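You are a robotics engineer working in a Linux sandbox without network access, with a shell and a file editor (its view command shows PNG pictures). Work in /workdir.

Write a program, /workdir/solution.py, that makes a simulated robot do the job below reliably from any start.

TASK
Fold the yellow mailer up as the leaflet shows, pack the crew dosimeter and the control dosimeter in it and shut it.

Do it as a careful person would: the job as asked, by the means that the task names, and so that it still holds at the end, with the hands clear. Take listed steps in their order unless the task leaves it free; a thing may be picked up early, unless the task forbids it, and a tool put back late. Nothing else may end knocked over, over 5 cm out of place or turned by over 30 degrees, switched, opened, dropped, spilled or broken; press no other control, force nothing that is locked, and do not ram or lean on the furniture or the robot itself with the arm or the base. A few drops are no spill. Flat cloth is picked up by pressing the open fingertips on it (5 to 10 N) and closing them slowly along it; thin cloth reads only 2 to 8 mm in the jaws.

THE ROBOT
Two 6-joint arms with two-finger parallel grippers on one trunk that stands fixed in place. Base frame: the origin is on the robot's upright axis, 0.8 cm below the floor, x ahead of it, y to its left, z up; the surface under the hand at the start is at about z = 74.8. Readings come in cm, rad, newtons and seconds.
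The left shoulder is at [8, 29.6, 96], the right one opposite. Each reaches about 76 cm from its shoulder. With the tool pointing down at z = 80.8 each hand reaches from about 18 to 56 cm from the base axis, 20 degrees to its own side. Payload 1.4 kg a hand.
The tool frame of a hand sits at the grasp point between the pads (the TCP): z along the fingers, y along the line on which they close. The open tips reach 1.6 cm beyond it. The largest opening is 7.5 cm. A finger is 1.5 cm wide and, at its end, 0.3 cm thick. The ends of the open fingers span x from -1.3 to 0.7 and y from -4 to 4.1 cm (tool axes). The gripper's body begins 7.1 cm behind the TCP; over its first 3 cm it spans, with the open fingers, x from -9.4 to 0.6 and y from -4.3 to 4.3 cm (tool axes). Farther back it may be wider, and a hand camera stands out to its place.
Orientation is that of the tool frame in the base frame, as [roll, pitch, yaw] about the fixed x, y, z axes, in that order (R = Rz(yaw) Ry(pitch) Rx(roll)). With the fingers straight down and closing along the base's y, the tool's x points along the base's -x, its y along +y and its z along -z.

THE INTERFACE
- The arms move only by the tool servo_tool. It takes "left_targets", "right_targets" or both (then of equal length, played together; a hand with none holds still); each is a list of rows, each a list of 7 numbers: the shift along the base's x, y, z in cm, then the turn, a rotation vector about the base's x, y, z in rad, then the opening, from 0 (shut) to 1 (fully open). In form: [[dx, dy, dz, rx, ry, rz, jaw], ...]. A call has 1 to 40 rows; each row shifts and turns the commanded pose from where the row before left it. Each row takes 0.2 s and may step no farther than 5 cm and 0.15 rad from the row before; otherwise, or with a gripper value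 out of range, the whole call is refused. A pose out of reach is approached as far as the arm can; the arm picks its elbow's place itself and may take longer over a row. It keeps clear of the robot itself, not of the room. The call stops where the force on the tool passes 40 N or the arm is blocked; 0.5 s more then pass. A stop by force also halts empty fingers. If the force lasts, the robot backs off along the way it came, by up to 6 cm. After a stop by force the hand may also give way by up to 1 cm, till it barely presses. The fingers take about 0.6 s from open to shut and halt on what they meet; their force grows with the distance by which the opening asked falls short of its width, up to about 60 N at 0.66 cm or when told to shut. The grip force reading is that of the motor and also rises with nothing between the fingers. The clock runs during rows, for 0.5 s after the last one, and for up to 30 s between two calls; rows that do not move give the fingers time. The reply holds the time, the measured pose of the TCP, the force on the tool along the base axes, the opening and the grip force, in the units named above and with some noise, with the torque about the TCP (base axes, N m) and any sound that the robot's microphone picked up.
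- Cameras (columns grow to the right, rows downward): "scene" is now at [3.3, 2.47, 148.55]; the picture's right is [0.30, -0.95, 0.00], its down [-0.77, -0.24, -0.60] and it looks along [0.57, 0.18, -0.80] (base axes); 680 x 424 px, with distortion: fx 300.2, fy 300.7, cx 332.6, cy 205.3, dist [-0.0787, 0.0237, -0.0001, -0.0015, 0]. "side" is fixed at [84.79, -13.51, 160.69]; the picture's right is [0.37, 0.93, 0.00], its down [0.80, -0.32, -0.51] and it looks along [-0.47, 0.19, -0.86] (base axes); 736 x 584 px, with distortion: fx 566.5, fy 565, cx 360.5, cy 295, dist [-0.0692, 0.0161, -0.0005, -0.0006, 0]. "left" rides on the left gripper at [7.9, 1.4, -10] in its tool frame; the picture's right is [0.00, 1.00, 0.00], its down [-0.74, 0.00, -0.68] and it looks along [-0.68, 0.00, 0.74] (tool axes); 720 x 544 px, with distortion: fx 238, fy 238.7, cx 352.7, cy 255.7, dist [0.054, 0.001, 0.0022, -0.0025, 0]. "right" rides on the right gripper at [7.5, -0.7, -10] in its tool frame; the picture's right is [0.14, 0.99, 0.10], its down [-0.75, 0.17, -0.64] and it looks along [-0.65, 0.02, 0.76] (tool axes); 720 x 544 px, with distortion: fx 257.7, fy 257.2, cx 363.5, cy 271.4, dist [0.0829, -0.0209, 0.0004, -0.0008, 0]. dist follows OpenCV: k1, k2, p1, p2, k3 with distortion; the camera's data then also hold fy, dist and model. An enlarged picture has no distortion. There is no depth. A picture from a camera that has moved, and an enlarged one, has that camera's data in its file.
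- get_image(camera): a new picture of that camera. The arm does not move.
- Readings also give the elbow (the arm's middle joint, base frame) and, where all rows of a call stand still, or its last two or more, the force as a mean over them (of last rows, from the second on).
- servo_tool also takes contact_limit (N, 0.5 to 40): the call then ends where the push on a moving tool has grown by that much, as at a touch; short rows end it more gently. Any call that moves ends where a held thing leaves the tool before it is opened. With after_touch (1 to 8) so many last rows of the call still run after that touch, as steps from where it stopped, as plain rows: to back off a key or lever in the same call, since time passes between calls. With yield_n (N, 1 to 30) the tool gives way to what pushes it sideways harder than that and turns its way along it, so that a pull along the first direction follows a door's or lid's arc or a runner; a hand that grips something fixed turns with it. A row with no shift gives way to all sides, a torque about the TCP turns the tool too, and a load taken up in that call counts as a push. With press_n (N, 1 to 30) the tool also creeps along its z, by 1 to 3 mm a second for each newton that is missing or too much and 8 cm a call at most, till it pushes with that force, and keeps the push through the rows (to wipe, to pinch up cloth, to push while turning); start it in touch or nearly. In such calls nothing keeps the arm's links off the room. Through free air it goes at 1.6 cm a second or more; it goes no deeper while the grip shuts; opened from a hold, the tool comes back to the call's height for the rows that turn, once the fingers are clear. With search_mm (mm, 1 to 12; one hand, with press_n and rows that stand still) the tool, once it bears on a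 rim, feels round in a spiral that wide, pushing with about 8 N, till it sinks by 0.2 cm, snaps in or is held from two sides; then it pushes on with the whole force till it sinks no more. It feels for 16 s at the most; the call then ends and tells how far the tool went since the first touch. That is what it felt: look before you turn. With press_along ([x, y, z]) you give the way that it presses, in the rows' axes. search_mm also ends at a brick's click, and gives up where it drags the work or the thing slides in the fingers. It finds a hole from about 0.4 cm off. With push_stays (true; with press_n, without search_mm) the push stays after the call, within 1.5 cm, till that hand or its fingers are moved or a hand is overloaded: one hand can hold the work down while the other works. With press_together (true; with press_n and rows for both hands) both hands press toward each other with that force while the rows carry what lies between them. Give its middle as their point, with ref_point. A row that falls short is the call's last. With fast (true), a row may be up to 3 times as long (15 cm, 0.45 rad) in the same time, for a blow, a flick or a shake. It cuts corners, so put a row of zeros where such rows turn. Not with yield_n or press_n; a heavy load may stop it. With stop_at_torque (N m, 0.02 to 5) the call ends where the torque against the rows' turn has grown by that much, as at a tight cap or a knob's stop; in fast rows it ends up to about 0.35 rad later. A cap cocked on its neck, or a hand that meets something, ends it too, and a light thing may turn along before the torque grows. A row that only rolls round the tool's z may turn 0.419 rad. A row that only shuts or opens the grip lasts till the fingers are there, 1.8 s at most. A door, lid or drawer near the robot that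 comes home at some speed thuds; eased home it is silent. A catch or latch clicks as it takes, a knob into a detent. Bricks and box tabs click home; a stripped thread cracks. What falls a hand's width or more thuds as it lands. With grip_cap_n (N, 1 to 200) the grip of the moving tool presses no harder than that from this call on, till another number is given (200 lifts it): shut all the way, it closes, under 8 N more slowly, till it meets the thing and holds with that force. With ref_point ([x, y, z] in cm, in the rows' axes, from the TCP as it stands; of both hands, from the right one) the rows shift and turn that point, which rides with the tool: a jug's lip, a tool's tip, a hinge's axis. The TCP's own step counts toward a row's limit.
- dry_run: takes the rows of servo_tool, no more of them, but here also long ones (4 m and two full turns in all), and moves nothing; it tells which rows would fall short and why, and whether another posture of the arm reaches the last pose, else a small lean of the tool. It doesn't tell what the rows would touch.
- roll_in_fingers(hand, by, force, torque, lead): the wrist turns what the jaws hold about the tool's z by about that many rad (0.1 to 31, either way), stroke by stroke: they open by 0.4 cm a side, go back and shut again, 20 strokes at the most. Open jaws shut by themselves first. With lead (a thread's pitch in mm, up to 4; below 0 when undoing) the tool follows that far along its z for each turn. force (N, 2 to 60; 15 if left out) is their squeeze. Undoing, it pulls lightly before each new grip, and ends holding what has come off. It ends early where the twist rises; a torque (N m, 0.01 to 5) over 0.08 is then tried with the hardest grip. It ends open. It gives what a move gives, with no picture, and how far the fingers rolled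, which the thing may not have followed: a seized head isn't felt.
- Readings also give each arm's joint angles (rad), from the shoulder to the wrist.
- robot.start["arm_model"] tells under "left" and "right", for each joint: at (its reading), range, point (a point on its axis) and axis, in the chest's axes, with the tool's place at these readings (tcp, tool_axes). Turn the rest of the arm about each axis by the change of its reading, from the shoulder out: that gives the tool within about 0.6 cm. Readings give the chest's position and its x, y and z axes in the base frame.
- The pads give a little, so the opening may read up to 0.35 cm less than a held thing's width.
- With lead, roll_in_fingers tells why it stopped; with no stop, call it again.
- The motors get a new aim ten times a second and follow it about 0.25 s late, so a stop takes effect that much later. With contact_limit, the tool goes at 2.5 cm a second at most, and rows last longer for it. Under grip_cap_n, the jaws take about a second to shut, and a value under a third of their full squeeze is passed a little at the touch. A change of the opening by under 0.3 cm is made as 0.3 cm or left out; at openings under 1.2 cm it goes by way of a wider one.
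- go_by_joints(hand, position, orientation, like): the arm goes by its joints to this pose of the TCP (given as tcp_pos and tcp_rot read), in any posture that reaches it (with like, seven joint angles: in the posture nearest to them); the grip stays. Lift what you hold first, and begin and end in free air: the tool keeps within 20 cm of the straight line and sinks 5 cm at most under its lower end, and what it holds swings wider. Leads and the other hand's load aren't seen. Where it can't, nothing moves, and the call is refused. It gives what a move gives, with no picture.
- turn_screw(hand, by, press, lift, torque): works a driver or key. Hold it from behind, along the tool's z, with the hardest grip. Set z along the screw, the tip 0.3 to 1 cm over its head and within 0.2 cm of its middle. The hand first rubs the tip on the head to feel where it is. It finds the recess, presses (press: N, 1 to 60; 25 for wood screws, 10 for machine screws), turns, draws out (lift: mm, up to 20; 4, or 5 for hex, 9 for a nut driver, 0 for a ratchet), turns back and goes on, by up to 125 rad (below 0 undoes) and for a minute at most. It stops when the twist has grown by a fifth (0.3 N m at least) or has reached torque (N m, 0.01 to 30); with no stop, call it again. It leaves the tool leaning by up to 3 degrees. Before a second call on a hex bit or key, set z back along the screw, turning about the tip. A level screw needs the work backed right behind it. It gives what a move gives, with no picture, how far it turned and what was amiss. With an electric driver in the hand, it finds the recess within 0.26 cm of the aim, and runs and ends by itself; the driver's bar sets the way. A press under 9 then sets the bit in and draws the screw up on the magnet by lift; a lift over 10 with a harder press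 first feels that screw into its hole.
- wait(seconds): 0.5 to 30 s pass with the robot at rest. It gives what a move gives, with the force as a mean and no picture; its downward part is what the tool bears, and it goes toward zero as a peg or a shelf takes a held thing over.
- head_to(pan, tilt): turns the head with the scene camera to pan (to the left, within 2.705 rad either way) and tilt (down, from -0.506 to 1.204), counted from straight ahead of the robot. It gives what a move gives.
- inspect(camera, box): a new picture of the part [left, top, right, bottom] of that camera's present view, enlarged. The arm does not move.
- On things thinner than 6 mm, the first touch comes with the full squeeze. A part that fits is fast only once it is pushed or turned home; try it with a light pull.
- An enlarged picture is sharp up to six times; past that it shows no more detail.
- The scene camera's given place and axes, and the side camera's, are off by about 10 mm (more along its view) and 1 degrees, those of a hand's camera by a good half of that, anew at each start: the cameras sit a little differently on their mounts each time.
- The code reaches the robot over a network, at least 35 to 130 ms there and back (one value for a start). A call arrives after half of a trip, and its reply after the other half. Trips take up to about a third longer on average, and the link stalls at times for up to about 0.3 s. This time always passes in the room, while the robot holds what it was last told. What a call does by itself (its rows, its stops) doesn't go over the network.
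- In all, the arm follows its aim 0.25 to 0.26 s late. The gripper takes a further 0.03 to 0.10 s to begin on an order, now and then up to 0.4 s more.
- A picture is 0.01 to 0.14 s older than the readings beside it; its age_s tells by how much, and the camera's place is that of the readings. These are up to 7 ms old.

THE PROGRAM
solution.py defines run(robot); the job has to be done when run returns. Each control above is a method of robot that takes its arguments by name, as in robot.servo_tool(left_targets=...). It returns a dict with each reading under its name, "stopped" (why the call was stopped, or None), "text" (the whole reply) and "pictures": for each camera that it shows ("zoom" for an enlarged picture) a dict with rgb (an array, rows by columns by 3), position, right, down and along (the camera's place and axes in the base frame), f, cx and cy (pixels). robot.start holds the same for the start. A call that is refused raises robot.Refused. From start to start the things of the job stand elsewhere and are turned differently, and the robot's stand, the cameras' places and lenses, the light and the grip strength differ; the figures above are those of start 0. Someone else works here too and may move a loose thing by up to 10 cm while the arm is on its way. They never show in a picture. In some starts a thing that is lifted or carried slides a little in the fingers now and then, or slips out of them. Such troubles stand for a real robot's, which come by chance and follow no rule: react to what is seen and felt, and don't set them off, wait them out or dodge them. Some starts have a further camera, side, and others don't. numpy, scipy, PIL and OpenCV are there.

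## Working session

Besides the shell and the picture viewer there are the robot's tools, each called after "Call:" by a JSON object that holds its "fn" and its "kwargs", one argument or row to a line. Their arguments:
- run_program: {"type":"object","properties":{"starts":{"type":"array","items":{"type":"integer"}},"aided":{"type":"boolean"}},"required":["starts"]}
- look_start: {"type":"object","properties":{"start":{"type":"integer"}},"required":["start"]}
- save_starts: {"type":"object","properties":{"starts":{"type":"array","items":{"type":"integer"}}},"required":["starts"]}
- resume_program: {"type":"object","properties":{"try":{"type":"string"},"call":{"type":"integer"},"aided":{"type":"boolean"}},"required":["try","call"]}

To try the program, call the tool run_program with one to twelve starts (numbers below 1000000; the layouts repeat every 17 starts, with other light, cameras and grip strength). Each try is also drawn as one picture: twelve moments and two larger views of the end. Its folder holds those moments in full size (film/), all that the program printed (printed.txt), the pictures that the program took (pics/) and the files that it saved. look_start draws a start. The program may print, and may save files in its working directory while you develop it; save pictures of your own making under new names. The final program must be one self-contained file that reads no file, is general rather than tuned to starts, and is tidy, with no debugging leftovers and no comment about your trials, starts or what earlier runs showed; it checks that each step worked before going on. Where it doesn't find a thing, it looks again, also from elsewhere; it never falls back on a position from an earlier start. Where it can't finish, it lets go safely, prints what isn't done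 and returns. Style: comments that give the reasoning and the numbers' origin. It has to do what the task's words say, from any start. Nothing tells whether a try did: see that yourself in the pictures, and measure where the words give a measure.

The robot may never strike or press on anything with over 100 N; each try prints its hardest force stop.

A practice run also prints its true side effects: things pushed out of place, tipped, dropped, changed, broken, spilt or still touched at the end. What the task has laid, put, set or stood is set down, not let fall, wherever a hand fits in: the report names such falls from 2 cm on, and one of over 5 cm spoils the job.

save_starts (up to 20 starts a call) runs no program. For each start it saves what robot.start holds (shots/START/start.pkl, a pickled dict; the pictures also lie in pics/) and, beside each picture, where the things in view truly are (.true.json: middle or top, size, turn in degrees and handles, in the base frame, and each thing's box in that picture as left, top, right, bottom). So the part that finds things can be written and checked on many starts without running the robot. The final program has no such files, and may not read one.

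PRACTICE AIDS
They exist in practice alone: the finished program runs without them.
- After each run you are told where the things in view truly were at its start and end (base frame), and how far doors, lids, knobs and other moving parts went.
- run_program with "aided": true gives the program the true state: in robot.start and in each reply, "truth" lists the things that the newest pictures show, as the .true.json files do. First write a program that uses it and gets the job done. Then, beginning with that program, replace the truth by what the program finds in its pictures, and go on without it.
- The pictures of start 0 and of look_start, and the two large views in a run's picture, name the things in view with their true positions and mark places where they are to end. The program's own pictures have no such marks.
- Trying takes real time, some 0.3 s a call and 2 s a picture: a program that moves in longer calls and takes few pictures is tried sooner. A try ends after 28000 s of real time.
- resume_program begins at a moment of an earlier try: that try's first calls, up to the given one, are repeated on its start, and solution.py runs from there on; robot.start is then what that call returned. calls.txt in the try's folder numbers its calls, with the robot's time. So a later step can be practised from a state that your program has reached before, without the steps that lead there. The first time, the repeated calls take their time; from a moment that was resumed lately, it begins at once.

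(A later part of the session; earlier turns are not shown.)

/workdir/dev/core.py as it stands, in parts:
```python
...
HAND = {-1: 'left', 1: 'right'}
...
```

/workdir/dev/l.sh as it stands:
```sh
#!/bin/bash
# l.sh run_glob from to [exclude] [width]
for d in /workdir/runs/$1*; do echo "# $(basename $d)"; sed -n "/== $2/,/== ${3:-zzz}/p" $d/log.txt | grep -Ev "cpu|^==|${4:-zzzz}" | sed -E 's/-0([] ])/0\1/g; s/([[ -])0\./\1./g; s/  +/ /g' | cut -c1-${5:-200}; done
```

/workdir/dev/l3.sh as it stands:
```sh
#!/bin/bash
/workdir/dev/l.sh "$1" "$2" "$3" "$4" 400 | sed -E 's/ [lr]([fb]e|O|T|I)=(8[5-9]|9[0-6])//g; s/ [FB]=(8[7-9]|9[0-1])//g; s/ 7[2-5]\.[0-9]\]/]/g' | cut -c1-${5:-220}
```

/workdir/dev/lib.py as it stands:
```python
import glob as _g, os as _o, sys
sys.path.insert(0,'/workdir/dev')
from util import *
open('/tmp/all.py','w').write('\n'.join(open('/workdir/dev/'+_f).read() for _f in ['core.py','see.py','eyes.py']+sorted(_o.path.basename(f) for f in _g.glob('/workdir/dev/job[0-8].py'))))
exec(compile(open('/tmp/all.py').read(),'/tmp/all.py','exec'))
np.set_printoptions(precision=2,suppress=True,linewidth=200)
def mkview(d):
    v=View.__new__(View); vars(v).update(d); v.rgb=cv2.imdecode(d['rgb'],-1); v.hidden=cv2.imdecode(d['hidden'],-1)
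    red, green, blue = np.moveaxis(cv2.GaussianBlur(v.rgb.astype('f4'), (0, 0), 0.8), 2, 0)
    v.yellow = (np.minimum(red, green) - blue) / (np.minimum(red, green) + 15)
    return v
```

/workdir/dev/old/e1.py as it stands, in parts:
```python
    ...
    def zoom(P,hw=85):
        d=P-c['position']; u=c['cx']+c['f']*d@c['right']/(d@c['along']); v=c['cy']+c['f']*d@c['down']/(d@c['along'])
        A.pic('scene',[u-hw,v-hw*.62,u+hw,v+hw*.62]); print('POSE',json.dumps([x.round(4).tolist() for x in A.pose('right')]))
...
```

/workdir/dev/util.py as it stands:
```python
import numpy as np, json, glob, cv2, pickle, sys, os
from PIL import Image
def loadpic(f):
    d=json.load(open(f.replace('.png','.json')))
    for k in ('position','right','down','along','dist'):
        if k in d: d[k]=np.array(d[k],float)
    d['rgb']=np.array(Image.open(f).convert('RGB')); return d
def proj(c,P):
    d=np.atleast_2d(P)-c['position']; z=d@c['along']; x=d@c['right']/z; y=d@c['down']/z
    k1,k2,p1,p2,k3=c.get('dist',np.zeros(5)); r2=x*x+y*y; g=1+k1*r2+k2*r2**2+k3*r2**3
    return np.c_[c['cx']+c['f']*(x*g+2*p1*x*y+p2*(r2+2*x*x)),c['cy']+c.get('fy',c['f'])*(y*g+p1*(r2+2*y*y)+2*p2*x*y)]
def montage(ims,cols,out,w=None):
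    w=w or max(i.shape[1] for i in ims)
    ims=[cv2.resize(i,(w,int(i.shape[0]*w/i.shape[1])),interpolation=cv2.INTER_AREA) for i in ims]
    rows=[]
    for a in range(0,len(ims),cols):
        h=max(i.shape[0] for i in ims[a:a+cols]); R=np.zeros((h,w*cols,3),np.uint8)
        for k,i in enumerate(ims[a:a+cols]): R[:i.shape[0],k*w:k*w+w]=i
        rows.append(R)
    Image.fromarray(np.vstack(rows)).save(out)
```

Call:
{"fn": "run_program", "kwargs": {
  "starts": [34,37,39,42],
  "aided": true
}}

```text
start 34: the program ran to its end; ended at 789 s after 371 calls; force stops 0; side effects: none; picture: runs/067_start34/film.png
truly, at the start (base frame, cm): yellow mailer middle [38.9, 10.6, 74.9], turned -24.0 degrees; crew dosimeter middle [29.8, 34.0, 75.7], turned -125.0 degrees; yellow mailer inside top [39.1, 11.0, 75.0], turned -24.0 degrees; control dosimeter middle [36.5, -17.2, 75.7], turned 42.0 degrees; yellow mailer left back ear middle [31.5, 22.9, 74.9], turned to 0.0 degrees (shut 90.0, open 0.0); yellow mailer left outer wall middle [28.0, 15.5, 74.9], turned to -0.0 degrees (shut 90.0, open 0.0); yellow mailer left lid wing middle [36.2, 30.3, 74.9], turned to 0.0 degrees (shut 90.0, open 0.0); yellow mailer left wall top middle [25.5, 16.6, 74.9], turned to 0.0 degrees (shut 90.0, open 0.0); yellow mailer left inner wall middle [23.1, 17.7, 74.9], turned to 0.0 degrees (shut 90.0, open 0.0); yellow mailer back wall middle [42.3, 18.3, 74.9], turned to -0.0 degrees (shut 90.0, open 0.0); yellow mailer front wall middle [35.5, 3.0, 74.9], turned to 0.0 degrees (shut 90.0, open 0.0); yellow mailer left front ear middle [24.8, 7.9, 74.9], turned to -0.0 degrees (shut 90.0, open 0.0); yellow mailer lid middle [45.7, 25.8, 74.9], turned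 to -0.0 degrees (shut 90.0, open 0.0); yellow mailer right front ear middle [46.3, -1.7, 74.9], turned to -0.0 degrees (shut 90.0, open 0.0); yellow mailer tuck flap middle [48.9, 33.1, 74.9], turned to -0.0 degrees (shut 90.0, open 0.0); yellow mailer right back ear middle [53.0, 13.3, 74.9], turned to 0.0 degrees (shut 90.0, open 0.0)
truly, at the end (base frame, cm): yellow mailer middle [39.3, 1.0, 74.9], turned -89.0 degrees; crew dosimeter middle [31.4, 44.3, 75.7], turned -108.0 degrees; yellow mailer inside top [39.7, 1.0, 75.0], turned -89.0 degrees; control dosimeter middle [57.6, -21.9, 75.7], turned 28.0 degrees; yellow mailer left lid wing middle [45.4, 11.5, 85.8], turned to 0.5 degrees (shut 90.0, open 0.0); yellow mailer left wall top middle [39.1, 10.2, 79.8], turned to 83.3 degrees (shut 90.0, open 0.0); yellow mailer left front ear middle [35.8, 10.1, 77.2], turned to 89.5 degrees (shut 90.0, open 0.0); yellow mailer right lid wing middle [45.9, -9.3, 85.8], turned to 0.0 degrees (shut 90.0, open 0.0); yellow mailer left outer wall middle [39.1, 10.4, 77.4], turned to 89.5 degrees (shut 90.0, open 0.0); yellow mailer right wall top middle [39.6, -8.2, 79.8], turned to 87.8 degrees (shut 90.0, open 0.0); yellow mailer left inner wall middle [39.1, 9.9, 77.4], turned to 96.9 degrees (shut 90.0, open 0.0); yellow mailer right front ear middle [36.3, -8.3, 77.2], turned to 89.5 degrees (shut 90.0, open 0.0); yellow mailer right outer wall middle [39.6, -8.5, 77.4], turned to 89.5 degrees (shut 90.0, open 0.0); yellow mailer left back ear middle [42.4, 10.3, 77.2], turned to 89.5 degrees (shut 90.0, open 0.0); yellow mailer right inner wall middle [39.6, -8.0, 77.4], turned to 92.6 degrees (shut 90.0, open 0.0); yellow mailer right back ear middle [42.9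, -8.1, 77.2], turned to 89.5 degrees (shut 90.0, open 0.0)
truly, parts that move: yellow mailer left back ear turns from 90 (shut) to 0 (open) degrees: 0 at the start, -10.2 to 152.8 on the way, 89.5 at the end; yellow mailer left outer wall turns from 90 (shut) to 0 (open) degrees: -0 at the start, -0.6 to 90.6 on the way, 89.5 at the end; yellow mailer left lid wing turns from 90 (shut) to 0 (open) degrees: 0 at the start, 0 to 0.6 on the way, 0.5 at the end; yellow mailer left wall top turns from 90 (shut) to 0 (open) degrees: 0 at the start, -1.6 to 102.9 on the way, 83.3 at the end; yellow mailer left inner wall turns from 90 (shut) to 0 (open) degrees: 0 at the start, -0.6 to 108.5 on the way, 96.9 at the end; yellow mailer back wall turns from 90 (shut) to 0 (open) degrees: -0 at the start, -0.1 to 145.3 on the way, 89.9 at the end; yellow mailer front wall turns from 90 (shut) to 0 (open) degrees: 0 at the start, 0 to 119.9 on the way, 89.6 at the end; yellow mailer left front ear turns from 90 (shut) to 0 (open) degrees: -0 at the start, -0 to 165.4 on the way, 89.5 at the end
FAILED [39.3 1.0 74.9] -89/0 lfe=90 lbe=90 lO=90 lT=83 lI=97 rfe=90 rbe=90 rO=90 rT=88 rI=93 ['packcrew: the crew dosimeter does not get into the box', 'packcrew: the crew dosimeter does not get into the box', 'packcrew: the crew dosimeter does not get into the box']

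start 37: the program ran to its end; ended at 703 s after 327 calls; force stops 0; side effects: none; picture: runs/067_start37/film.png
truly, at the start (base frame, cm): yellow mailer middle [50.0, 9.0, 74.8], turned 88.0 degrees; crew dosimeter middle [52.1, 33.3, 75.6], turned -22.0 degrees; yellow mailer inside top [49.6, 9.0, 74.9], turned 88.0 degrees; control dosimeter middle [45.7, -19.1, 75.6], turned 24.0 degrees; yellow mailer left lid wing middle [33.2, -0.5, 74.8], turned to 0.0 degrees (shut 90.0, open 0.0); yellow mailer left back ear middle [41.6, -2.1, 74.8], turned to 0.0 degrees (shut 90.0, open 0.0); yellow mailer tuck flap middle [26.0, 9.9, 74.8], turned to -0.0 degrees (shut 90.0, open 0.0); yellow mailer lid middle [33.8, 9.6, 74.8], turned to -0.0 degrees (shut 90.0, open 0.0); yellow mailer back wall middle [41.8, 9.3, 74.8], turned to -0.0 degrees (shut 90.0, open 0.0); yellow mailer left wall top middle [49.5, -5.2, 74.8], turned to 0.0 degrees (shut 90.0, open 0.0); yellow mailer left inner wall middle [49.4, -7.9, 74.8], turned to 0.0 degrees (shut 90.0, open 0.0); yellow mailer left outer wall middle [49.6, -2.6, 74.8], turned to -0.0 degrees (shut 90.0, open 0.0); yellow mailer right lid wing middle [33.9, 19.7, 74.8], turned to 0.0 degrees (shut 90.0, open 0.0); yellow mailer right back ear middle [42.4, 20.7, 74.8], turned to 0.0 degrees (shut 90.0, open 0.0); yellow mailer left front ear middle [57.7, -2.7, 74.8], turned to -0.0 degrees (shut 90.0, open 0.0); yellow mailer front wall middle [58.2, 8.7, 74.8], turned to 0.0 degrees (shut 90.0, open 0.0)
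truly, at the end (base frame, cm): yellow mailer middle [37.5, 0.4, 74.8], turned -89.0 degrees; crew dosimeter middle [36.3, 3.5, 75.8], turned 1.0 degrees; yellow mailer inside top [37.9, 0.5, 74.9], turned -89.0 degrees; control dosimeter middle [36.7, -2.4, 75.8], turned 1.0 degrees; yellow mailer left wall top middle [37.3, 9.4, 79.7], turned to 87.5 degrees (shut 90.0, open 0.0); yellow mailer right wall top middle [37.7, -8.5, 79.7], turned to 87.5 degrees (shut 90.0, open 0.0); yellow mailer right front ear middle [34.4, -8.5, 77.2], turned to 89.5 degrees (shut 90.0, open 0.0); yellow mailer left front ear middle [34.1, 9.3, 77.2], turned to 89.5 degrees (shut 90.0, open 0.0)
truly, parts that move: yellow mailer left lid wing turns from 90 (shut) to 0 (open) degrees: 0 at the start, 0 to 145.9 on the way, 87.9 at the end; yellow mailer left back ear turns from 90 (shut) to 0 (open) degrees: 0 at the start, -0.9 to 151.7 on the way, 89.5 at the end; yellow mailer tuck flap turns from 90 (shut) to 0 (open) degrees: -0 at the start, -18.9 to 125 on the way, 88.9 at the end; yellow mailer lid turns from 90 (shut) to 0 (open) degrees: -0 at the start, -36.9 to 90.6 on the way, 90.6 at the end; yellow mailer back wall turns from 90 (shut) to 0 (open) degrees: -0 at the start, -0.1 to 145.1 on the way, 91.5 at the end; yellow mailer left wall top turns from 90 (shut) to 0 (open) degrees: 0 at the start, -1 to 103.5 on the way, 87.5 at the end; yellow mailer left inner wall turns from 90 (shut) to 0 (open) degrees: 0 at the start, -0.8 to 111.2 on the way, 92.4 at the end; yellow mailer left outer wall turns from 90 (shut) to 0 (open) degrees: -0 at the start, -1.9 to 90.6 on the way, 89.5 at the end
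DONE [37.5 0.4 74.8] -89/0 lfe=90 lT=88 rfe=90 rT=88 []

start 39: the program ran to its end; ended at 693 s after 330 calls; force stops 0; side effects: none; picture: runs/067_start39/film.png
truly, at the start (base frame, cm): yellow mailer middle [35.9, 5.3, 74.4], turned -90.0 degrees; crew dosimeter middle [42.8, -28.7, 75.2], turned 54.0 degrees; yellow mailer inside top [36.3, 5.3, 74.5], turned -90.0 degrees; control dosimeter middle [41.0, 36.2, 75.2], turned -145.0 degrees; yellow mailer right front ear middle [28.0, -5.4, 74.4], turned to -0.0 degrees (shut 90.0, open 0.0); yellow mailer right wall top middle [36.0, -8.7, 74.4], turned to 0.0 degrees (shut 90.0, open 0.0); yellow mailer right outer wall middle [36.0, -5.8, 74.4], turned to -0.0 degrees (shut 90.0, open 0.0); yellow mailer right inner wall middle [36.0, -11.5, 74.4], turned to 0.0 degrees (shut 90.0, open 0.0); yellow mailer front wall middle [27.9, 5.2, 74.4], turned to 0.0 degrees (shut 90.0, open 0.0); yellow mailer right back ear middle [43.9, -5.4, 74.4], turned to 0.0 degrees (shut 90.0, open 0.0); yellow mailer back wall middle [44.0, 5.3, 74.4], turned to -0.0 degrees (shut 90.0, open 0.0); yellow mailer left front ear middle [27.9, 15.9, 74.4], turned to -0.0 degrees (shut 90.0, open 0.0); yellow mailer right lid wing middle [52.3, -4.2, 74.4], turned to 0.0 degrees (shut 90.0, open 0.0); yellow mailer left outer wall middle [35.9, 16.4, 74.4], turned to -0.0 degrees (shut 90.0, open 0.0); yellow mailer lid middle [52.0, 5.3, 74.4], turned to -0.0 degrees (shut 90.0, open 0.0); yellow mailer left wall top middle [35.8, 19.2, 74.4], turned to 0.0 degrees (shut 90.0, open 0.0)
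truly, at the end (base frame, cm): yellow mailer middle [37.9, 0.4, 74.4], turned -89.0 degrees; crew dosimeter middle [37.9, -1.9, 75.4], turned 2.0 degrees; yellow mailer inside top [38.3, 0.4, 74.5], turned -89.0 degrees; control dosimeter middle [37.3, 3.5, 75.4], turned -179.0 degrees; yellow mailer right wall top middle [38.1, -7.9, 79.6], turned to 86.1 degrees (shut 90.0, open 0.0); yellow mailer right front ear middle [35.0, -7.9, 76.9], turned to 89.5 degrees (shut 90.0, open 0.0); yellow mailer right outer wall middle [38.1, -8.1, 77.0], turned to 89.5 degrees (shut 90.0, open 0.0)
truly, parts that move: yellow mailer right front ear turns from 90 (shut) to 0 (open) degrees: -0 at the start, -0 to 164.9 on the way, 89.5 at the end; yellow mailer right wall top turns from 90 (shut) to 0 (open) degrees: 0 at the start, 0 to 103.3 on the way, 86.1 at the end; yellow mailer right outer wall turns from 90 (shut) to 0 (open) degrees: -0 at the start, -0 to 90.6 on the way, 89.5 at the end; yellow mailer right inner wall turns from 90 (shut) to 0 (open) degrees: 0 at the start, 0 to 106.2 on the way, 93.9 at the end; yellow mailer front wall turns from 90 (shut) to 0 (open) degrees: 0 at the start, 0 to 112.3 on the way, 89.1 at the end; yellow mailer right back ear turns from 90 (shut) to 0 (open) degrees: 0 at the start, -9.4 to 147.3 on the way, 89.5 at the end; yellow mailer back wall turns from 90 (shut) to 0 (open) degrees: -0 at the start, -0 to 145.1 on the way, 91.4 at the end; yellow mailer left front ear turns from 90 (shut) to 0 (open) degrees: -0 at the start, -0 to 160.1 on the way, 89.5 at the end
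DONE [37.9 0.4 74.4] -89/0 rfe=90 rO=90 rT=86 []

start 42: the program ran to its end; ended at 718 s after 339 calls; force stops 0; side effects: none; picture: runs/067_start42/film.png
truly, at the start (base frame, cm): yellow mailer middle [42.3, 14.4, 74.8], turned -100.0 degrees; crew dosimeter middle [57.0, 46.3, 75.5], turned 93.0 degrees; yellow mailer inside top [42.7, 14.3, 74.9], turned -100.0 degrees; control dosimeter middle [71.0, -13.6, 75.5], turned -82.0 degrees; yellow mailer left front ear middle [35.5, 26.8, 74.8], turned to -0.0 degrees (shut 90.0, open 0.0); yellow mailer left inner wall middle [45.3, 31.7, 74.8], turned to 0.0 degrees (shut 90.0, open 0.0); yellow mailer left wall top middle [44.8, 28.7, 74.8], turned to 0.0 degrees (shut 90.0, open 0.0); yellow mailer left outer wall middle [44.3, 25.7, 74.8], turned to 0.0 degrees (shut 90.0, open 0.0); yellow mailer right inner wall middle [39.2, -2.9, 74.8], turned to 0.0 degrees (shut 90.0, open 0.0)
truly, at the end (base frame, cm): yellow mailer middle [41.8, -0.7, 74.8], turned -91.0 degrees; crew dosimeter middle [40.8, 2.1, 75.7], turned -2.0 degrees; yellow mailer inside top [42.2, -0.8, 74.9], turned -91.0 degrees; control dosimeter middle [41.3, -3.8, 75.7], turned 180.0 degrees
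truly, parts that move: yellow mailer left front ear turns from 90 (shut) to 0 (open) degrees: -0 at the start, -0 to 158.9 on the way, 89.5 at the end; yellow mailer left inner wall turns from 90 (shut) to 0 (open) degrees: 0 at the start, 0 to 112.3 on the way, 92 at the end; yellow mailer left wall top turns from 90 (shut) to 0 (open) degrees: 0 at the start, 0 to 103.2 on the way, 87.3 at the end; yellow mailer left outer wall turns from 90 (shut) to 0 (open) degrees: 0 at the start, -2.2 to 90.5 on the way, 89.5 at the end; yellow mailer right inner wall turns from 90 (shut) to 0 (open) degrees: 0 at the start, 0 to 110.9 on the way, 86.9 at the end; yellow mailer front wall turns from 90 (shut) to 0 (open) degrees: 0 at the start, 0 to 113.7 on the way, 89.4 at the end; yellow mailer left back ear turns from 90 (shut) to 0 (open) degrees: 0 at the start, -14.1 to 143.6 on the way, 89.5 at the end; yellow mailer right outer wall turns from 90 (shut) to 0 (open) degrees: 0 at the start, 0 to 90.5 on the way, 89.5 at the end
DONE [41.8 -0.7 74.8] -91/0  []
```

```bash
cd /workdir/dev; ./l3.sh 067_start37 tuck_in zzz | sed -E 's/ [lr]W=(8[5-9]|9[0-6])//g'; ./l3.sh 067_start34 packcrew zzz | head -14; python3 - <<'E'
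from util import *
ims=[]
for r in('37','39','42'):
    d=f'/workdir/runs/067_start{r}'
    ims+=[np.array(Image.open(sorted(glob.glob(d+'/pics/*left.png'))[-1]).convert('RGB'))[100:450,130:590], np.array(Image.open(sorted(glob.glob(d+'/pics/*zoom.png'))[-1]).convert('RGB'))]
montage(ims[0::2]+ims[1::2],3,'/tmp/a.png',450)
E
```

```text
# 067_start37
640 withdraw:4 l e[-.1 -.1 .4] F[-1 0 0] :: [38.4 .7] -89/0
644 view_lid:2 l e[-.1 .3 .6] F[0 0 0] g7.49 :: [38.4 .7] -89/0 lid=2 tuck=60
 LOOK view_lid:3 [355 364] [37.9 .4] -89/0 lid=6 tuck=60 TRUE [38.4 .7] -89/0 lid=2 tuck=60
649 tuck_in:7 r e[-.0 -.0 .2] F[-3 -1 -1] g5.19 :: [38.4 .7] -89/0 lid=2 tuck=60
650 tuck_in:9 r e[.1 -.2 -.3] F[-2 0 -1] g5.19 :: [38.4 .7] -89/0 lid=3 tuck=72
651 tuck_in:9 r e[.2 -.1 -.2] F[2 1 0] g4.91 :: [38.4 .7] -89/0 lid=18 tuck=79
653 tuck_in:9 r e[.1 -.1 -.1] F[1 0 1] g4.6 :: [38.4 .7] -89/0 B=92 lid=27 tuck=89
654 tuck_in:9 r e[.2 .1 .1] F[1 1 2] g4.6 :: [38.4 .7] -89/0 B=92 lid=47 tuck=86
658 tuck_in:10 l e[-.3 .3 -.0] F[2 -1 0] :: [38.4 .7] -89/0 B=92 lid=47 tuck=86
658 tuck_in:11 l e[.3 .3 .3] F[2 0 0] :: [38.4 .7] -89/0 B=92 lid=47 tuck=86
660 tuck_in:13 r e[.4 -.1 -.1] F[-2 -2 1] g4.06 l e[.0 .3 .3] F[5 1 2] :: [38.2 .7] -88/0 B=92 lid=54 tuck=107
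661 tuck_in:13 r e[-.0 -.1 -.2] F[-1 1 2] g3.51 l e[.0 .3 .3] F[3 1 2] :: [38.2 .7] -88/0 B=92 lid=60 tuck=113
662 tuck_in:13 r e[-.2 -.1 -.4] F[-1 2 1] g3.04 l e[-.0 .3 .3] F[3 -1 2] :: [38.2 .7] -88/0 B=92 lid=65 tuck=125
663 tuck_in:13 r e[-.1 -.1 -.1] F[-2 0 3] g3.04 l e[-.0 .3 .3] F[3 0 0] :: [38.2 .7] -88/0 B=92 lid=69 tuck=125
664 tuck_in:13 r e[.2 -.1 .3] F[0 2 0] g3.51 l e[-.0 .3 .3] F[3 0 1] :: [38.2 .7] -88/0 B=92 lid=71 tuck=121
666 tuck_in:16 r e[.5 -.0 .3] F[-1 -1 1] g5.15 l e[-.1 .2 .5] F[-1 1 -1] :: [38.1 .7] -88/0 B=92 lid=70 tuck=102
667 tuck_in:16 r e[.6 .0 .1] F[0 0 2] g5.15 l e[-.1 .2 .5] F[0 1 0] :: [37.8 .6] -89/0 B=92 lid=75 tuck=100
667 tuck_in:16 r e[.5 -.0 .0] F[0 -1 0] g5.15 l e[-.1 .2 .5] F[0 1 1] :: [37.6 .6] -89/0 B=92 lid=82 tuck=96
669 tuck_in:17 r e[.1 -.3 -.1] F[1 -1 6] g5.15 :: [37.5 .4] -89/0 B=92 lid=91 tuck=89
694 tuck_in:20 r e[-.0 -.1 .2] F[0 0 1] l e[-.2 .1 .4] F[0 -1 0] :: [37.5 .4] -89/0
697 view_lid:2 l e[-.3 .4 .5] F[0 0 0] g7.49 :: [37.5 .4] -89/0 B=92 lid=91 tuck=89
 LOOK view_lid:3 [346 355] [37.1 .1] -89/0 lid=90 tuck=83 TRUE [37.5 .4] -89/0 B=92 lid=91 tuck=89
701 tuck_in:24 l e[.0 .2 .5] F[-1 -1 -1] r e[.3 -.1 .1] F[-1 2 -1] :: [37.5 .4] -89/0
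# 067_start34
447 withdraw:4 l e[-.2 -.2 .2] F[0 0 0] :: [39.3 1.0] -89/0 lT=83 lI=97
 LOOK pack:6 [400 417] [38.5 .4] -89/0 lid=-2 tuck=2 rbe=97 TRUE [39.3 1.0] -89/0 lT=83 lI=97
453 shove:12 l e[.1 -.1 .6] F[0 0 1] :: [39.3 1.0] -89/0 tuck=3 lT=83 lI=97
457 shove:13 l e[-.4 -.5 -.2] F[-1 1 0] :: [39.3 1.0] -89/0 lid=-4 lT=83 lI=97
461 shove:14 l e[-.1 -.3 .1] F[0 0 0] :: [39.3 1.0] -89/0 lid=-4 tuck=3 lT=83
 LOOK pack:6 [403 420] [38.5 .4] -89/0 lid=-2 tuck=2 rbe=97 TRUE [39.3 1.0] -89/0 lid=-4 tuck=3 lT=83
466 shove:12 l e[-.1 .0 .5] F[-1 0 1] :: [39.3 1.0] -89/0 lT=83 lI=97
471 shove:13 l e[-.5 -.4 -.1] F[-1 1 0] :: [39.3 1.0] -89/0 lid=-4 lT=83 lI=97
475 shove:14 l e[-.1 -.1 -.0] F[0 1 0] :: [39.3 1.0] -89/0 lid=-4 tuck=3 lT=83
 LOOK pack:6 [406 422] [38.5 .4] -89/0 lid=-2 tuck=2 rbe=97 TRUE [39.3 1.0] -89/0 lid=-4 tuck=3 lT=83
480 shove:12 l e[-.2 -.0 .6] F[-1 -1 0] :: [39.3 1.0] -89/0 lT=83 lI=97
485 shove:13 l e[-.4 -.4 -.0] F[-3 0 0] :: [39.3 1.0] -89/0 lid=-4 lT=83 lI=97
489 shove:14 l e[-.1 -.2 .2] F[0 0 -1] :: [39.3 1.0] -89/0 lid=-4 tuck=3 lT=83
```

View /tmp/a.png

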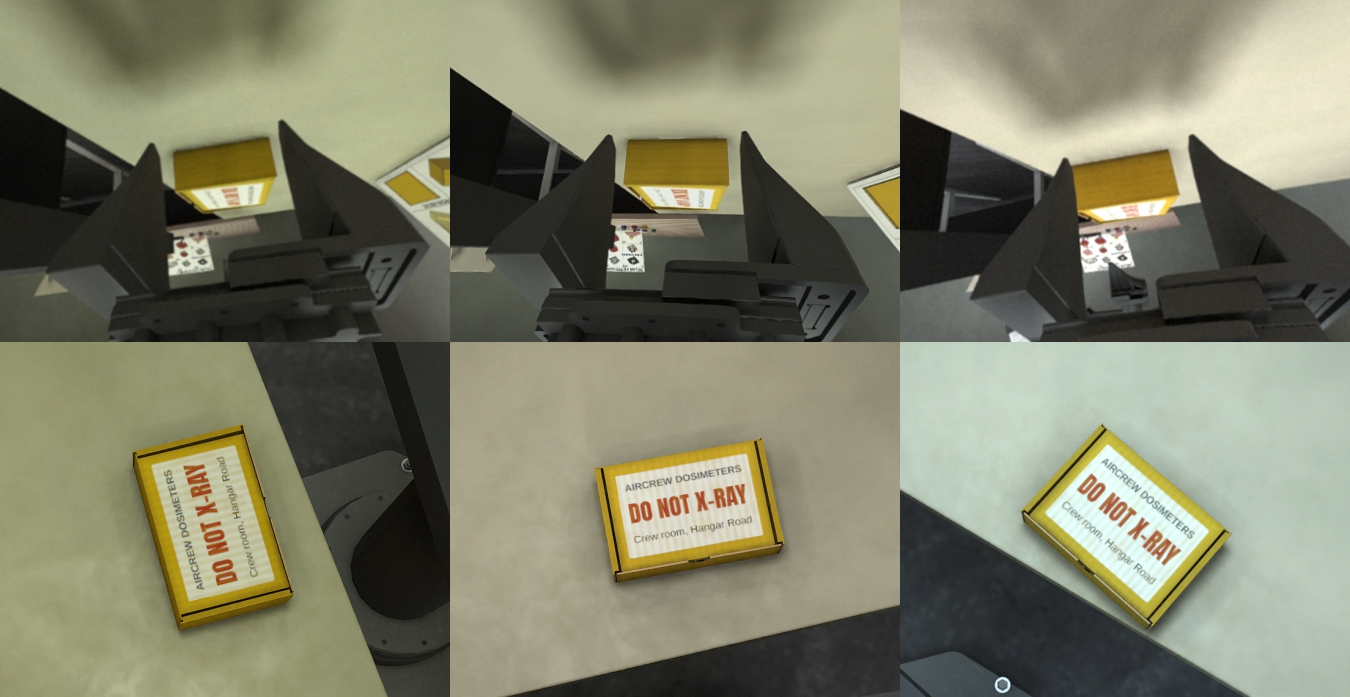

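```bash
cd /workdir/dev && for r in 34 42; do ./l.sh 067_start$r roll_side-1 lean_lid 'zzz' 400 | grep -E 'roll_side:(2[0-9]|3[0-9])' | sed -E 's/ [lr][fb]e=[0-9]+//g; s/:: \[[^]]*\]//; s/ (lid|tuck)=-?[0-9]+//g' | cut -c1-150; done; grep -h click ../runs/067*/log.txt | sed -E 's/::.*//' ; cat > lk.py <<'E'
from lib import *
import re
SH={'front wall':'front','back wall':'back','lid':'lid','tuck flap':'tuck'}
for s,a in HAND.items():
    for n,m in (('front ear','front ear'),('back ear','back ear'),('outer wall','outer'),('wall top','top'),('inner wall','inner'),('lid wing','wing')): SH[a+' '+n]=(m,s)
for d in sorted(sum((glob.glob(f'/workdir/runs/{a}*') for a in sys.argv[1:]),[])):
    Ls=pickle.load(open(d+'/looks.pkl','rb')); ag=re.findall(r'LOOK \S+ \[(\d+) (\d+)',open(d+'/log.txt').read()); print(d[14:])
    for l,a in zip(Ls,ag):
        T=l['truth']; b=l['after']; bad=[f"{k}={b.get(k,0):.0f}/{T[n]['now']:.0f}" for n,k in SH.items() if n in T and k in l['a'][0] and abs(b.get(k,0)-T[n]['now'])>9]
        r=int(a[0])/max(1,int(a[1]))
        if bad or r<.85: print('  ',l['tag'],f'{r:.2f}',*bad)
E
python3 lk.py 067
```

```text
359 roll_side:21 l e[-.1 .2 .1] F[1 0 0] g1.98  -90/0 F=89 B=87 lO=90 lT=103 lI=52
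362 roll_side:22 l e[.0 -.2 .5] F[0 2 2] g1.46  -90/0 F=89 B=87 lO=91 lT=90 lI=75
363 roll_side:25 l e[.1 .1 .5] F[-1 1 4] g0.65  -90/0 F=89 B=87 lO=90 lT=75 lI=105
364 roll_side:25 l e[.2 .1 .5] F[0 0 4] g0.6  -90/0 F=89 B=87 lO=90 lT=72 lI=108
366 roll_side:28 l e[.0 .0 .4] F[-1 2 7] g0.7  -90/0 F=89 B=87 lO=90 lT=78 lI=102
367 roll_side:28 l e[.0 .1 .3] F[-1 5 9] g0.92 heard: click, click  -90/0 F=89 B=87 lO=90 lT=88 lI=92
368 roll_side:31 l e[.2 .1 .4] F[1 0 1] g0.62  -90/0 F=89 B=87 lO=90 lT=83 lI=97
373 roll_side:33 l e[-.1 -.1 .2] F[0 0 1]  -90/0 F=89 B=87 lT=83 lI=97
 LOOK roll_side:35 [271 282] [39.1 -.7 74.5] -91/0 F=86 B=87 lO=90 lT=90 lI=90 TRUE [39.8 -.3 74.9] -90/0 F=89 B=87 lT=83 lI=97
366 roll_side:21 l e[.2 -.0 -.0] F[0 1 2] g2.33  -92/0 F=89 B=87 lO=90 lT=103 lI=56
368 roll_side:22 l e[.5 -.2 .5] F[-1 2 5] g0.9  -93/0 F=89 B=86 lO=90 lT=74 lI=107
370 roll_side:25 l e[.6 -.3 .4] F[0 0 4] g0.68  -94/0 F=89 B=86 lO=90 lT=68 lI=112
371 roll_side:25 l e[.6 -.2 .4] F[0 0 4] g0.6  -93/0 F=88 B=86 lO=90 lT=68 lI=112
373 roll_side:28 l e[.5 -.3 .3] F[-2 2 6] g0.75  -93/0 F=88 B=86 lO=90 lT=74 lI=106
374 roll_side:28 l e[.5 -.2 .3] F[-1 5 9] g1.07  -93/0 F=88 B=86 lO=90 lT=87 lI=93
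375 roll_side:28 l e[.5 -.2 .3] F[-1 4 8] g1.35 heard: click, click  -93/0 F=88 B=86 lO=90 lT=88 lI=93
377 roll_side:31 l e[.6 -.2 .2] F[0 0 6] g0.62  -93/0 F=88 B=87 lO=90 lT=88 lI=93
382 roll_side:33 l e[.1 -.1 -.0] F[0 -1 0]  -92/0 F=89 B=87 lT=88 lI=93
 LOOK roll_side:35 [308 320] [42.2 -.7 74.8] -92/0 F=87 B=87 lO=90 lT=90 lI=90 TRUE [42.2 -1.5 74.8] -92/0 F=89 B=87 lT=88 lI=93
367 roll_side:28 l e[0.0 0.1 0.3] F[-1 5 9] g0.92 heard: click, click 
434 roll_side:28 r e[0.2 0.3 0.2] F[-1 -2 8] g0.86 heard: click, click 
384 roll_side:28 l e[0.1 -0.0 0.6] F[-1 3 9] g1.05 heard: click, click 
454 roll_side:28 r e[0.2 0.1 0.3] F[-0 -3 8] g0.9 heard: click, click 
384 roll_side:28 l e[0.2 -0.0 0.7] F[-1 2 6] g0.84 heard: click, click 
451 roll_side:28 r e[0.3 0.3 0.2] F[-1 -2 8] g0.86 heard: click, click 
375 roll_side:28 l e[0.5 -0.2 0.3] F[-1 4 8] g1.35 heard: click, click 
445 roll_side:28 r e[0.4 0.1 0.6] F[-1 -4 9] g1.15 heard: click, click 
067_start34
   turn_round:17 0.89 front=66/88
   take_front:6 0.89 front=66/88
067_start37
   fold_walls:27 0.75
   turn_round:17 0.92 front=66/88
   take_front:6 0.92 front=66/88
067_start39
   start_lid:13 0.87 tuck=-4/7
   turn_round:17 0.82 front=67/88 back=73/85 lid=19/8
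   take_front:6 0.86 front=67/88 back=73/85 lid=20/8
   take_front:6 0.78 back=70/79 lid=17/8
067_start42
   fold_walls:27 0.66 tuck=11/-3
   turn_round:17 0.86 front=65/56 back=78/88 lid=19/9
   take_front:6 0.87 front=65/56 back=77/88 lid=20/9
   take_front:6 0.79
   fold_wing:13 0.99 ('wing', 1)=106/96
   take_front:14 0.82
   view_lid:3 0.99 lid=102/92
```

```bash
cd /workdir/dev && for r in 39 42; do ./l3.sh 067_start$r start_lid fold_ears-1 'press:|start_lid:(7|8|10)|fold_ears:(1[57]|19)' 150 | sed -E 's/:: \[[^]]*\]//'; done
```

```text
# 067_start39
138 start_lid:9 r e[.1 -.7 -.1] F[2 -6 2]  -173/0 
141 start_lid:11 r e[-.1 -.0 .3] F[-1 -4 0]  -173/0 lid=26 tuck=7
143 start_lid:12 r e[.0 -.2 .0] F[-1 1 0]  -173/0 lid=4
 LOOK start_lid:13 [221 255] [34.6 3.3] -174/0 lid=6 tuck=-4 TRUE [35.7 3.8] -173/0 lid=4
146 raise_back:7 l e[-.0 .2 -.5] F[2 0 0]  -173/0 lid=4
153 raise_back:9 r e[.1 -.1 .3] F[0 -1 0] g2.94  -173/0 lid=5
154 raise_back:11 r e[.3 -.4 -.2] F[0 -1 1] g2.94  -173/0 lid=5
156 raise_back:13 r e[-.1 -.2 -.2] F[0 0 -1] g2.94  -173/0 lid=5
158 raise_back:14 r e[-.0 -.3 -.3] F[1 -1 -1] g1.97  -173/0 B=10 lid=18 tuck=2
160 pinch:1 r e[-.0 -.2 -.3] F[0 -1 0] g0.15  -173/0 B=11 lid=19 tuck=2
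165 raise_back:16 r e[.2 -.6 .3] F[0 -1 -2] g0.15  -174/0 B=86 lid=11 tuck=-17
167 raise_back:18 r e[.0 -.1 .2] F[2 2 0] g0.13  -174/0 B=52 lid=12 tuck=-2
172 raise_back:19 l e[.1 -.2 -.2] F[2 1 -1]  -174/0 B=52 lid=12 tuck=-2
175 raise_back:20 r e[.1 .2 .5] F[0 1 0] g0.15  -174/33 B=37 lid=11 tuck=15
 LOOK raise_back:21 [296 338] [35.0 3.8] -175/34 B=42 lid=6 tuck=22 TRUE [36.2 3.4 77.4] -174/33 B=37 lid=11 tuck=15
179 fold_walls:12 l e[.2 .4 .3] F[0 1 1] g4.98  -174/33 B=37 lid=11 tuck=15
183 pinch:1 l e[.1 .4 .0] F[0 2 0] g0.17  -174/33 B=37 lid=11 tuck=15
185 fold_walls:15 r e[.1 .1 .3] F[-2 1 0] g2.04  -174/33 B=38 lid=8 tuck=3
188 fold_walls:17 l e[.1 -.4 .6] F[-3 2 4] g0.17  -174/0 F=112 B=37 lid=8 tuck=3
190 fold_walls:18 l e[.2 -.3 .6] F[1 -1 7] g0.17  -174/0 F=98 B=37 lid=8 tuck=3
193 fold_walls:19 r e[.0 .2 .0] F[1 0 -2]  -174/0 F=98 B=74 lid=8 tuck=3
196 fold_walls:21 r e[.2 -.1 .2] F[-1 -2 0] l e[.1 .2 .3] F[-2 0 5] g0.17  -174/10 F=50 B=124 lid=8 tuck=3
198 fold_walls:22 r e[.3 -1.3 .3] F[-1 -4 5]  -174/0 F=40 B=144 lid=6 tuck=3 lbe=-5 rbe=-5
216 fold_walls:24 r e[.1 .2 -.2] F[2 -1 -1]  -174/0 F=40 B=86 lid=8
218 fold_walls:26 l e[.2 -.2 .6] F[0 1 3] g0.17  -174/0 B=86 lid=8 tuck=2
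 LOOK fold_walls:27 [381 434] [35.3 3.6] -175/0 lid=6 TRUE [36.1 4.2] -174/0 B=86 lid=8 tuck=2
222 turn_round:14 l e[.2 .1 -.0] F[0 1 0] g0.17  -104/2 B=85 lid=8 tuck=2
228 turn_round:16 l e[.2 -.0 .2] F[0 0 0]  -108/0 
 LOOK turn_round:17 [417 506] [39.8 .1] -108/0 F=67 B=73 lid=19 tuck=2 TRUE [41.7 .3] -108/0 
 LOOK take_front:6 [432 504] [39.8 .1] -108/0 F=67 B=73 lid=20 TRUE [41.7 .3] -108/0 
233 take_front:8 l e[.1 .1 .5] F[0 0 0] g5.0  -108/0 F=56 B=84 lid=8 tuck=2
236 pinch:1 l e[.8 -.4 1.0] F[1 0 1] g0.19  -108/0 F=86 B=82 lid=8 tuck=2
238 take_front:13 l e[.1 .1 .1] F[1 0 3] g0.19  -90/0 B=82 lid=8 tuck=2
 LOOK take_front:14 [229 236] [39.0 .1] -91/0 B=82 lid=10 TRUE [40.0 .6] -90/0 B=82 lid=8 tuck=2
245 fold_ears:16 r e[-.2 -.1 -.2] F[0 0 0]  -90/0 B=79 lid=8 rbe=147
260 fold_ears:18 r e[-.0 .0 -.3] F[0 0 -3]  -90/0
271 fold_ears:20 r e[.2 -.2 -.2] F[1 0 0]  -89/0 B=79 rfe=165
276 fold_ears:21 r e[.0 .1 -.1] F[0 0 0]  -89/0 B=79 lid=8
 LOOK fold_ears:23 [235 240] [39.1 .1] -90/0 B=79 lid=9 tuck=2 TRUE [40.0 .6] -89/0 B=79 lid=8
# 067_start42
126 start_lid:9 l e[.2 .4 .1] F[-1 7 2]  -4/0 
129 start_lid:11 l e[-.1 -.1 .5] F[-3 4 1]  -4/0 lid=27 tuck=7
132 start_lid:12 l e[.0 -.3 -.0] F[0 0 -1]  -4/0 lid=5
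 LOOK start_lid:13 [275 275] [39.7 -3.7] -4/0 lid=5 TRUE [40.0 -4.2] -4/0 lid=5
134 raise_back:7 r e[-.3 -.3 -.6] F[0 -1 0]  -4/0 lid=5
141 raise_back:9 l e[.2 -.1 .3] F[-1 -1 2] g3.02  -4/0 lid=5
143 raise_back:11 l e[.4 .2 .3] F[0 2 5] g3.02  -4/0 lid=5
144 raise_back:13 l e[-.1 -.1 -.2] F[2 1 -1] g3.02  -4/0 lid=5
146 raise_back:14 l e[.0 -.0 -.4] F[3 0 -1] g2.05  -4/0 B=9 lid=19
149 pinch:1 l e[-.0 -.1 -.2] F[1 0 -1] g0.12  -4/0 B=10 lid=20 tuck=2
154 raise_back:16 l e[.2 .5 .2] F[1 1 -3] g0.15  -5/0 lid=9 tuck=-22
156 raise_back:18 l e[.2 -.3 .2] F[2 -2 -1] g0.15  -5/0 B=53 lid=13 tuck=-3
161 raise_back:19 r e[-.1 .1 -.0] F[2 -1 0]  -5/0 B=52 lid=13 tuck=-3
164 raise_back:20 l e[.1 -.4 .8] F[2 2 0] g0.15  -4/33 B=36 lid=11 tuck=16
 LOOK raise_back:21 [354 358] [39.7 -4.0] -3/34 B=39 lid=9 tuck=22 TRUE [40.0 -3.6 78.1] -4/33 B=36 lid=11 tuck=16
168 fold_walls:12 r e[.1 -.3 .3] F[0 -1 1] g5.0  -4/33 B=36 lid=11 tuck=16
172 pinch:1 r e[.0 -.3 .0] F[0 0 1] g0.15  -4/33 B=36 lid=11 tuck=16
174 fold_walls:15 l e[.1 -.5 .3] F[0 0 0] g2.05  -4/33 B=37 lid=8 tuck=2
177 fold_walls:17 r e[.1 .4 .5] F[-3 -1 3] g0.15  -5/0 F=114 B=37 lid=8 tuck=2
178 fold_walls:18 r e[.1 .3 .5] F[3 2 7] g0.15  -5/0 F=98 B=37 lid=8 tuck=2
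183 fold_walls:19 l e[.0 -.4 .0] F[1 1 0]  -5/0 F=98 B=76 lid=9 tuck=2
186 fold_walls:21 l e[-.2 -.2 -.1] F[-1 1 0] r e[.1 -.4 .4] F[0 -1 1] g0.15  -4/2 F=42 B=130 lid=10 tuck=2
187 fold_walls:22 l e[-.1 .7 1.1] F[-2 5 6]  -4/0 F=41 B=145 lid=7 tuck=-2 lbe=-5 rbe=-6
206 fold_walls:24 l e[.3 -.3 -.3] F[0 0 -1]  -4/0 F=41 lid=9 lO=-2
208 fold_walls:26 r e[.1 .1 .6] F[0 0 1] g0.15  -5/0 lid=9 lO=-2
 LOOK fold_walls:27 [351 528] [39.7 -4.1] -5/0 lid=6 tuck=11 TRUE [40.1 -4.6] -5/0 lid=9 lO=-2
212 turn_round:14 r e[.2 -.1 .0] F[1 0 0] g0.15  -78/2 lid=9
218 turn_round:16 r e[-.1 -.0 .2] F[-1 0 0]  -75/0 F=56
 LOOK turn_round:17 [464 537] [43.4 -.0] -74/0 F=65 B=78 lid=19 TRUE [44.3 -.6] -75/0 F=56
 LOOK take_front:6 [467 539] [43.3 -.0] -74/0 F=65 B=77 lid=20 TRUE [44.3 -.6] -75/0 F=56
224 take_front:8 l e[.0 -.3 .1] F[-1 0 1] g5.0  -75/0 F=56 lid=9
226 pinch:1 l e[.6 -.6 .6] F[-1 0 1] g0.2  -75/0 F=86 B=85 lid=9
228 take_front:13 l e[.2 -.1 .1] F[0 0 0] g0.2  -90/0 B=85 lid=9
 LOOK take_front:14 [241 247] [42.4 .2] -90/0 B=84 lid=11 tuck=-2 TRUE [42.5 -.5] -90/0 B=85 lid=9
236 fold_ears:16 r e[-.3 -.1 -.1] F[-1 0 1]  -91/0 B=81 lid=9 rbe=154
251 fold_ears:18 r e[-.1 .1 -.3] F[-2 1 0]  -91/0
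263 fold_ears:20 r e[.1 -.3 -.2] F[0 1 -1]  -91/0 B=81 rfe=161
268 fold_ears:21 r e[.0 .0 -.1] F[0 0 0]  -91/0 B=81 lid=9
 LOOK fold_ears:23 [267 274] [42.3 .2] -90/0 B=81 lid=10 TRUE [42.4 -.5] -91/0 B=81 lid=9
```

```bash
cd /workdir/dev && for r in 34 37 39 42; do echo $r; grep -E 'press:3|slide:(19|20|21)|shove:13' ../runs/067_start$r/log.txt | head -9 | sed -E 's/::.*//; s/-0([] ])/0\1/g; s/([[ -])0\./\1./g; s/^[0-9]+ //' | grep -v 'slide:2[23]' | tr '\n' '|'; echo; done; grep -h cpu ../runs/067_start39/log.txt | awk '{printf "%s ",$2}'
```

```text
34
shove:13 l e[-.3 .6 -.1] F[-2 -1 0] |shove:13 r e[-.1 -.2 -.3] F[-2 1 2] |slide:20 l e[.3 .2 .1] F[1 2 3] r e[-.3 .2 -.0] F[1 3 4] |slide:20 l e[-.1 .0 .0] F[3 0 2] r e[-.2 -.3 -.1] F[-2 0 2] |press:3 r e[-.1 -.3 -.3] F[0 -1 13] |press:3 r e[-.1 -.1 -.3] F[0 1 13] |shove:13 l e[-.4 -.5 -.2] F[-1 1 0] |shove:13 l e[-.5 -.4 -.1] F[-1 1 0] |shove:13 l e[-.4 -.4 -.0] F[-3 0 0] |
37
shove:13 l e[-.2 .5 -.3] F[-1 -2 3] |shove:13 r e[-.1 -.5 -.5] F[-1 1 2] |slide:20 l e[-.6 -.0 .1] F[2 1 6] r e[.3 -.4 .0] F[3 1 8] |slide:20 l e[-.3 .0 .1] F[-3 2 6] r e[.3 -.2 -.0] F[3 1 5] |slide:20 l e[-.1 -.2 .1] F[0 1 4] r e[-.2 -.1 -.1] F[3 -1 4] |press:3 r e[-.1 -.4 -.3] F[-1 0 10] |press:3 r e[-.1 -.4 -.4] F[1 0 14] |
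39
shove:13 r e[-.2 -.4 -.3] F[-2 2 2] |shove:13 l e[-.4 .7 -.4] F[-1 -1 2] |slide:20 l e[-.3 .4 -.1] F[-2 1 3] r e[.4 .0 -.1] F[2 2 3] |slide:20 l e[-.0 .2 -.1] F[-2 2 3] r e[-.1 -.1 -.2] F[2 1 4] |slide:20 l e[.7 -.1 -.1] F[-1 1 3] r e[.1 -.1 -.2] F[2 1 4] |slide:20 l e[-.1 .3 -.1] F[-2 0 4] r e[.2 -.1 -.2] F[2 1 3] |press:3 l e[.0 .5 -.3] F[0 0 12] |press:3 l e[-.2 .4 -.3] F[0 1 14] |
42
slide:20 l e[-.8 -.2 .2] F[0 2 6] r e[-.1 -.3 -.1] F[-1 1 3] |slide:20 l e[.9 -.1 .1] F[3 0 3] r e[-.2 .1 .0] F[-2 -2 2] |slide:20 l e[.6 -.1 .2] F[1 1 4] r e[-1.0 -.2 -.1] F[-3 -1 5] |slide:20 l e[-.0 -.1 .2] F[1 0 6] r e[-.6 -.2 -.1] F[-2 0 3] |slide:20 l e[.4 -.4 .2] F[2 0 6] r e[-.8 -.1 -.1] F[-3 0 4] |press:3 r e[-.2 -.5 -.3] F[-1 0 11] |press:3 r e[-.2 -.4 -.3] F[0 -1 14] |shove:13 r e[-.3 -.2 -.5] F[3 1 2] |
3.2 0.2 0.8 0.1 0.2 0.2 0.1 0.5 0.6 0.2 0.3 0.4 0.2 0.3 0.7 0.6 0.5 0.6 0.6 0.9 
```

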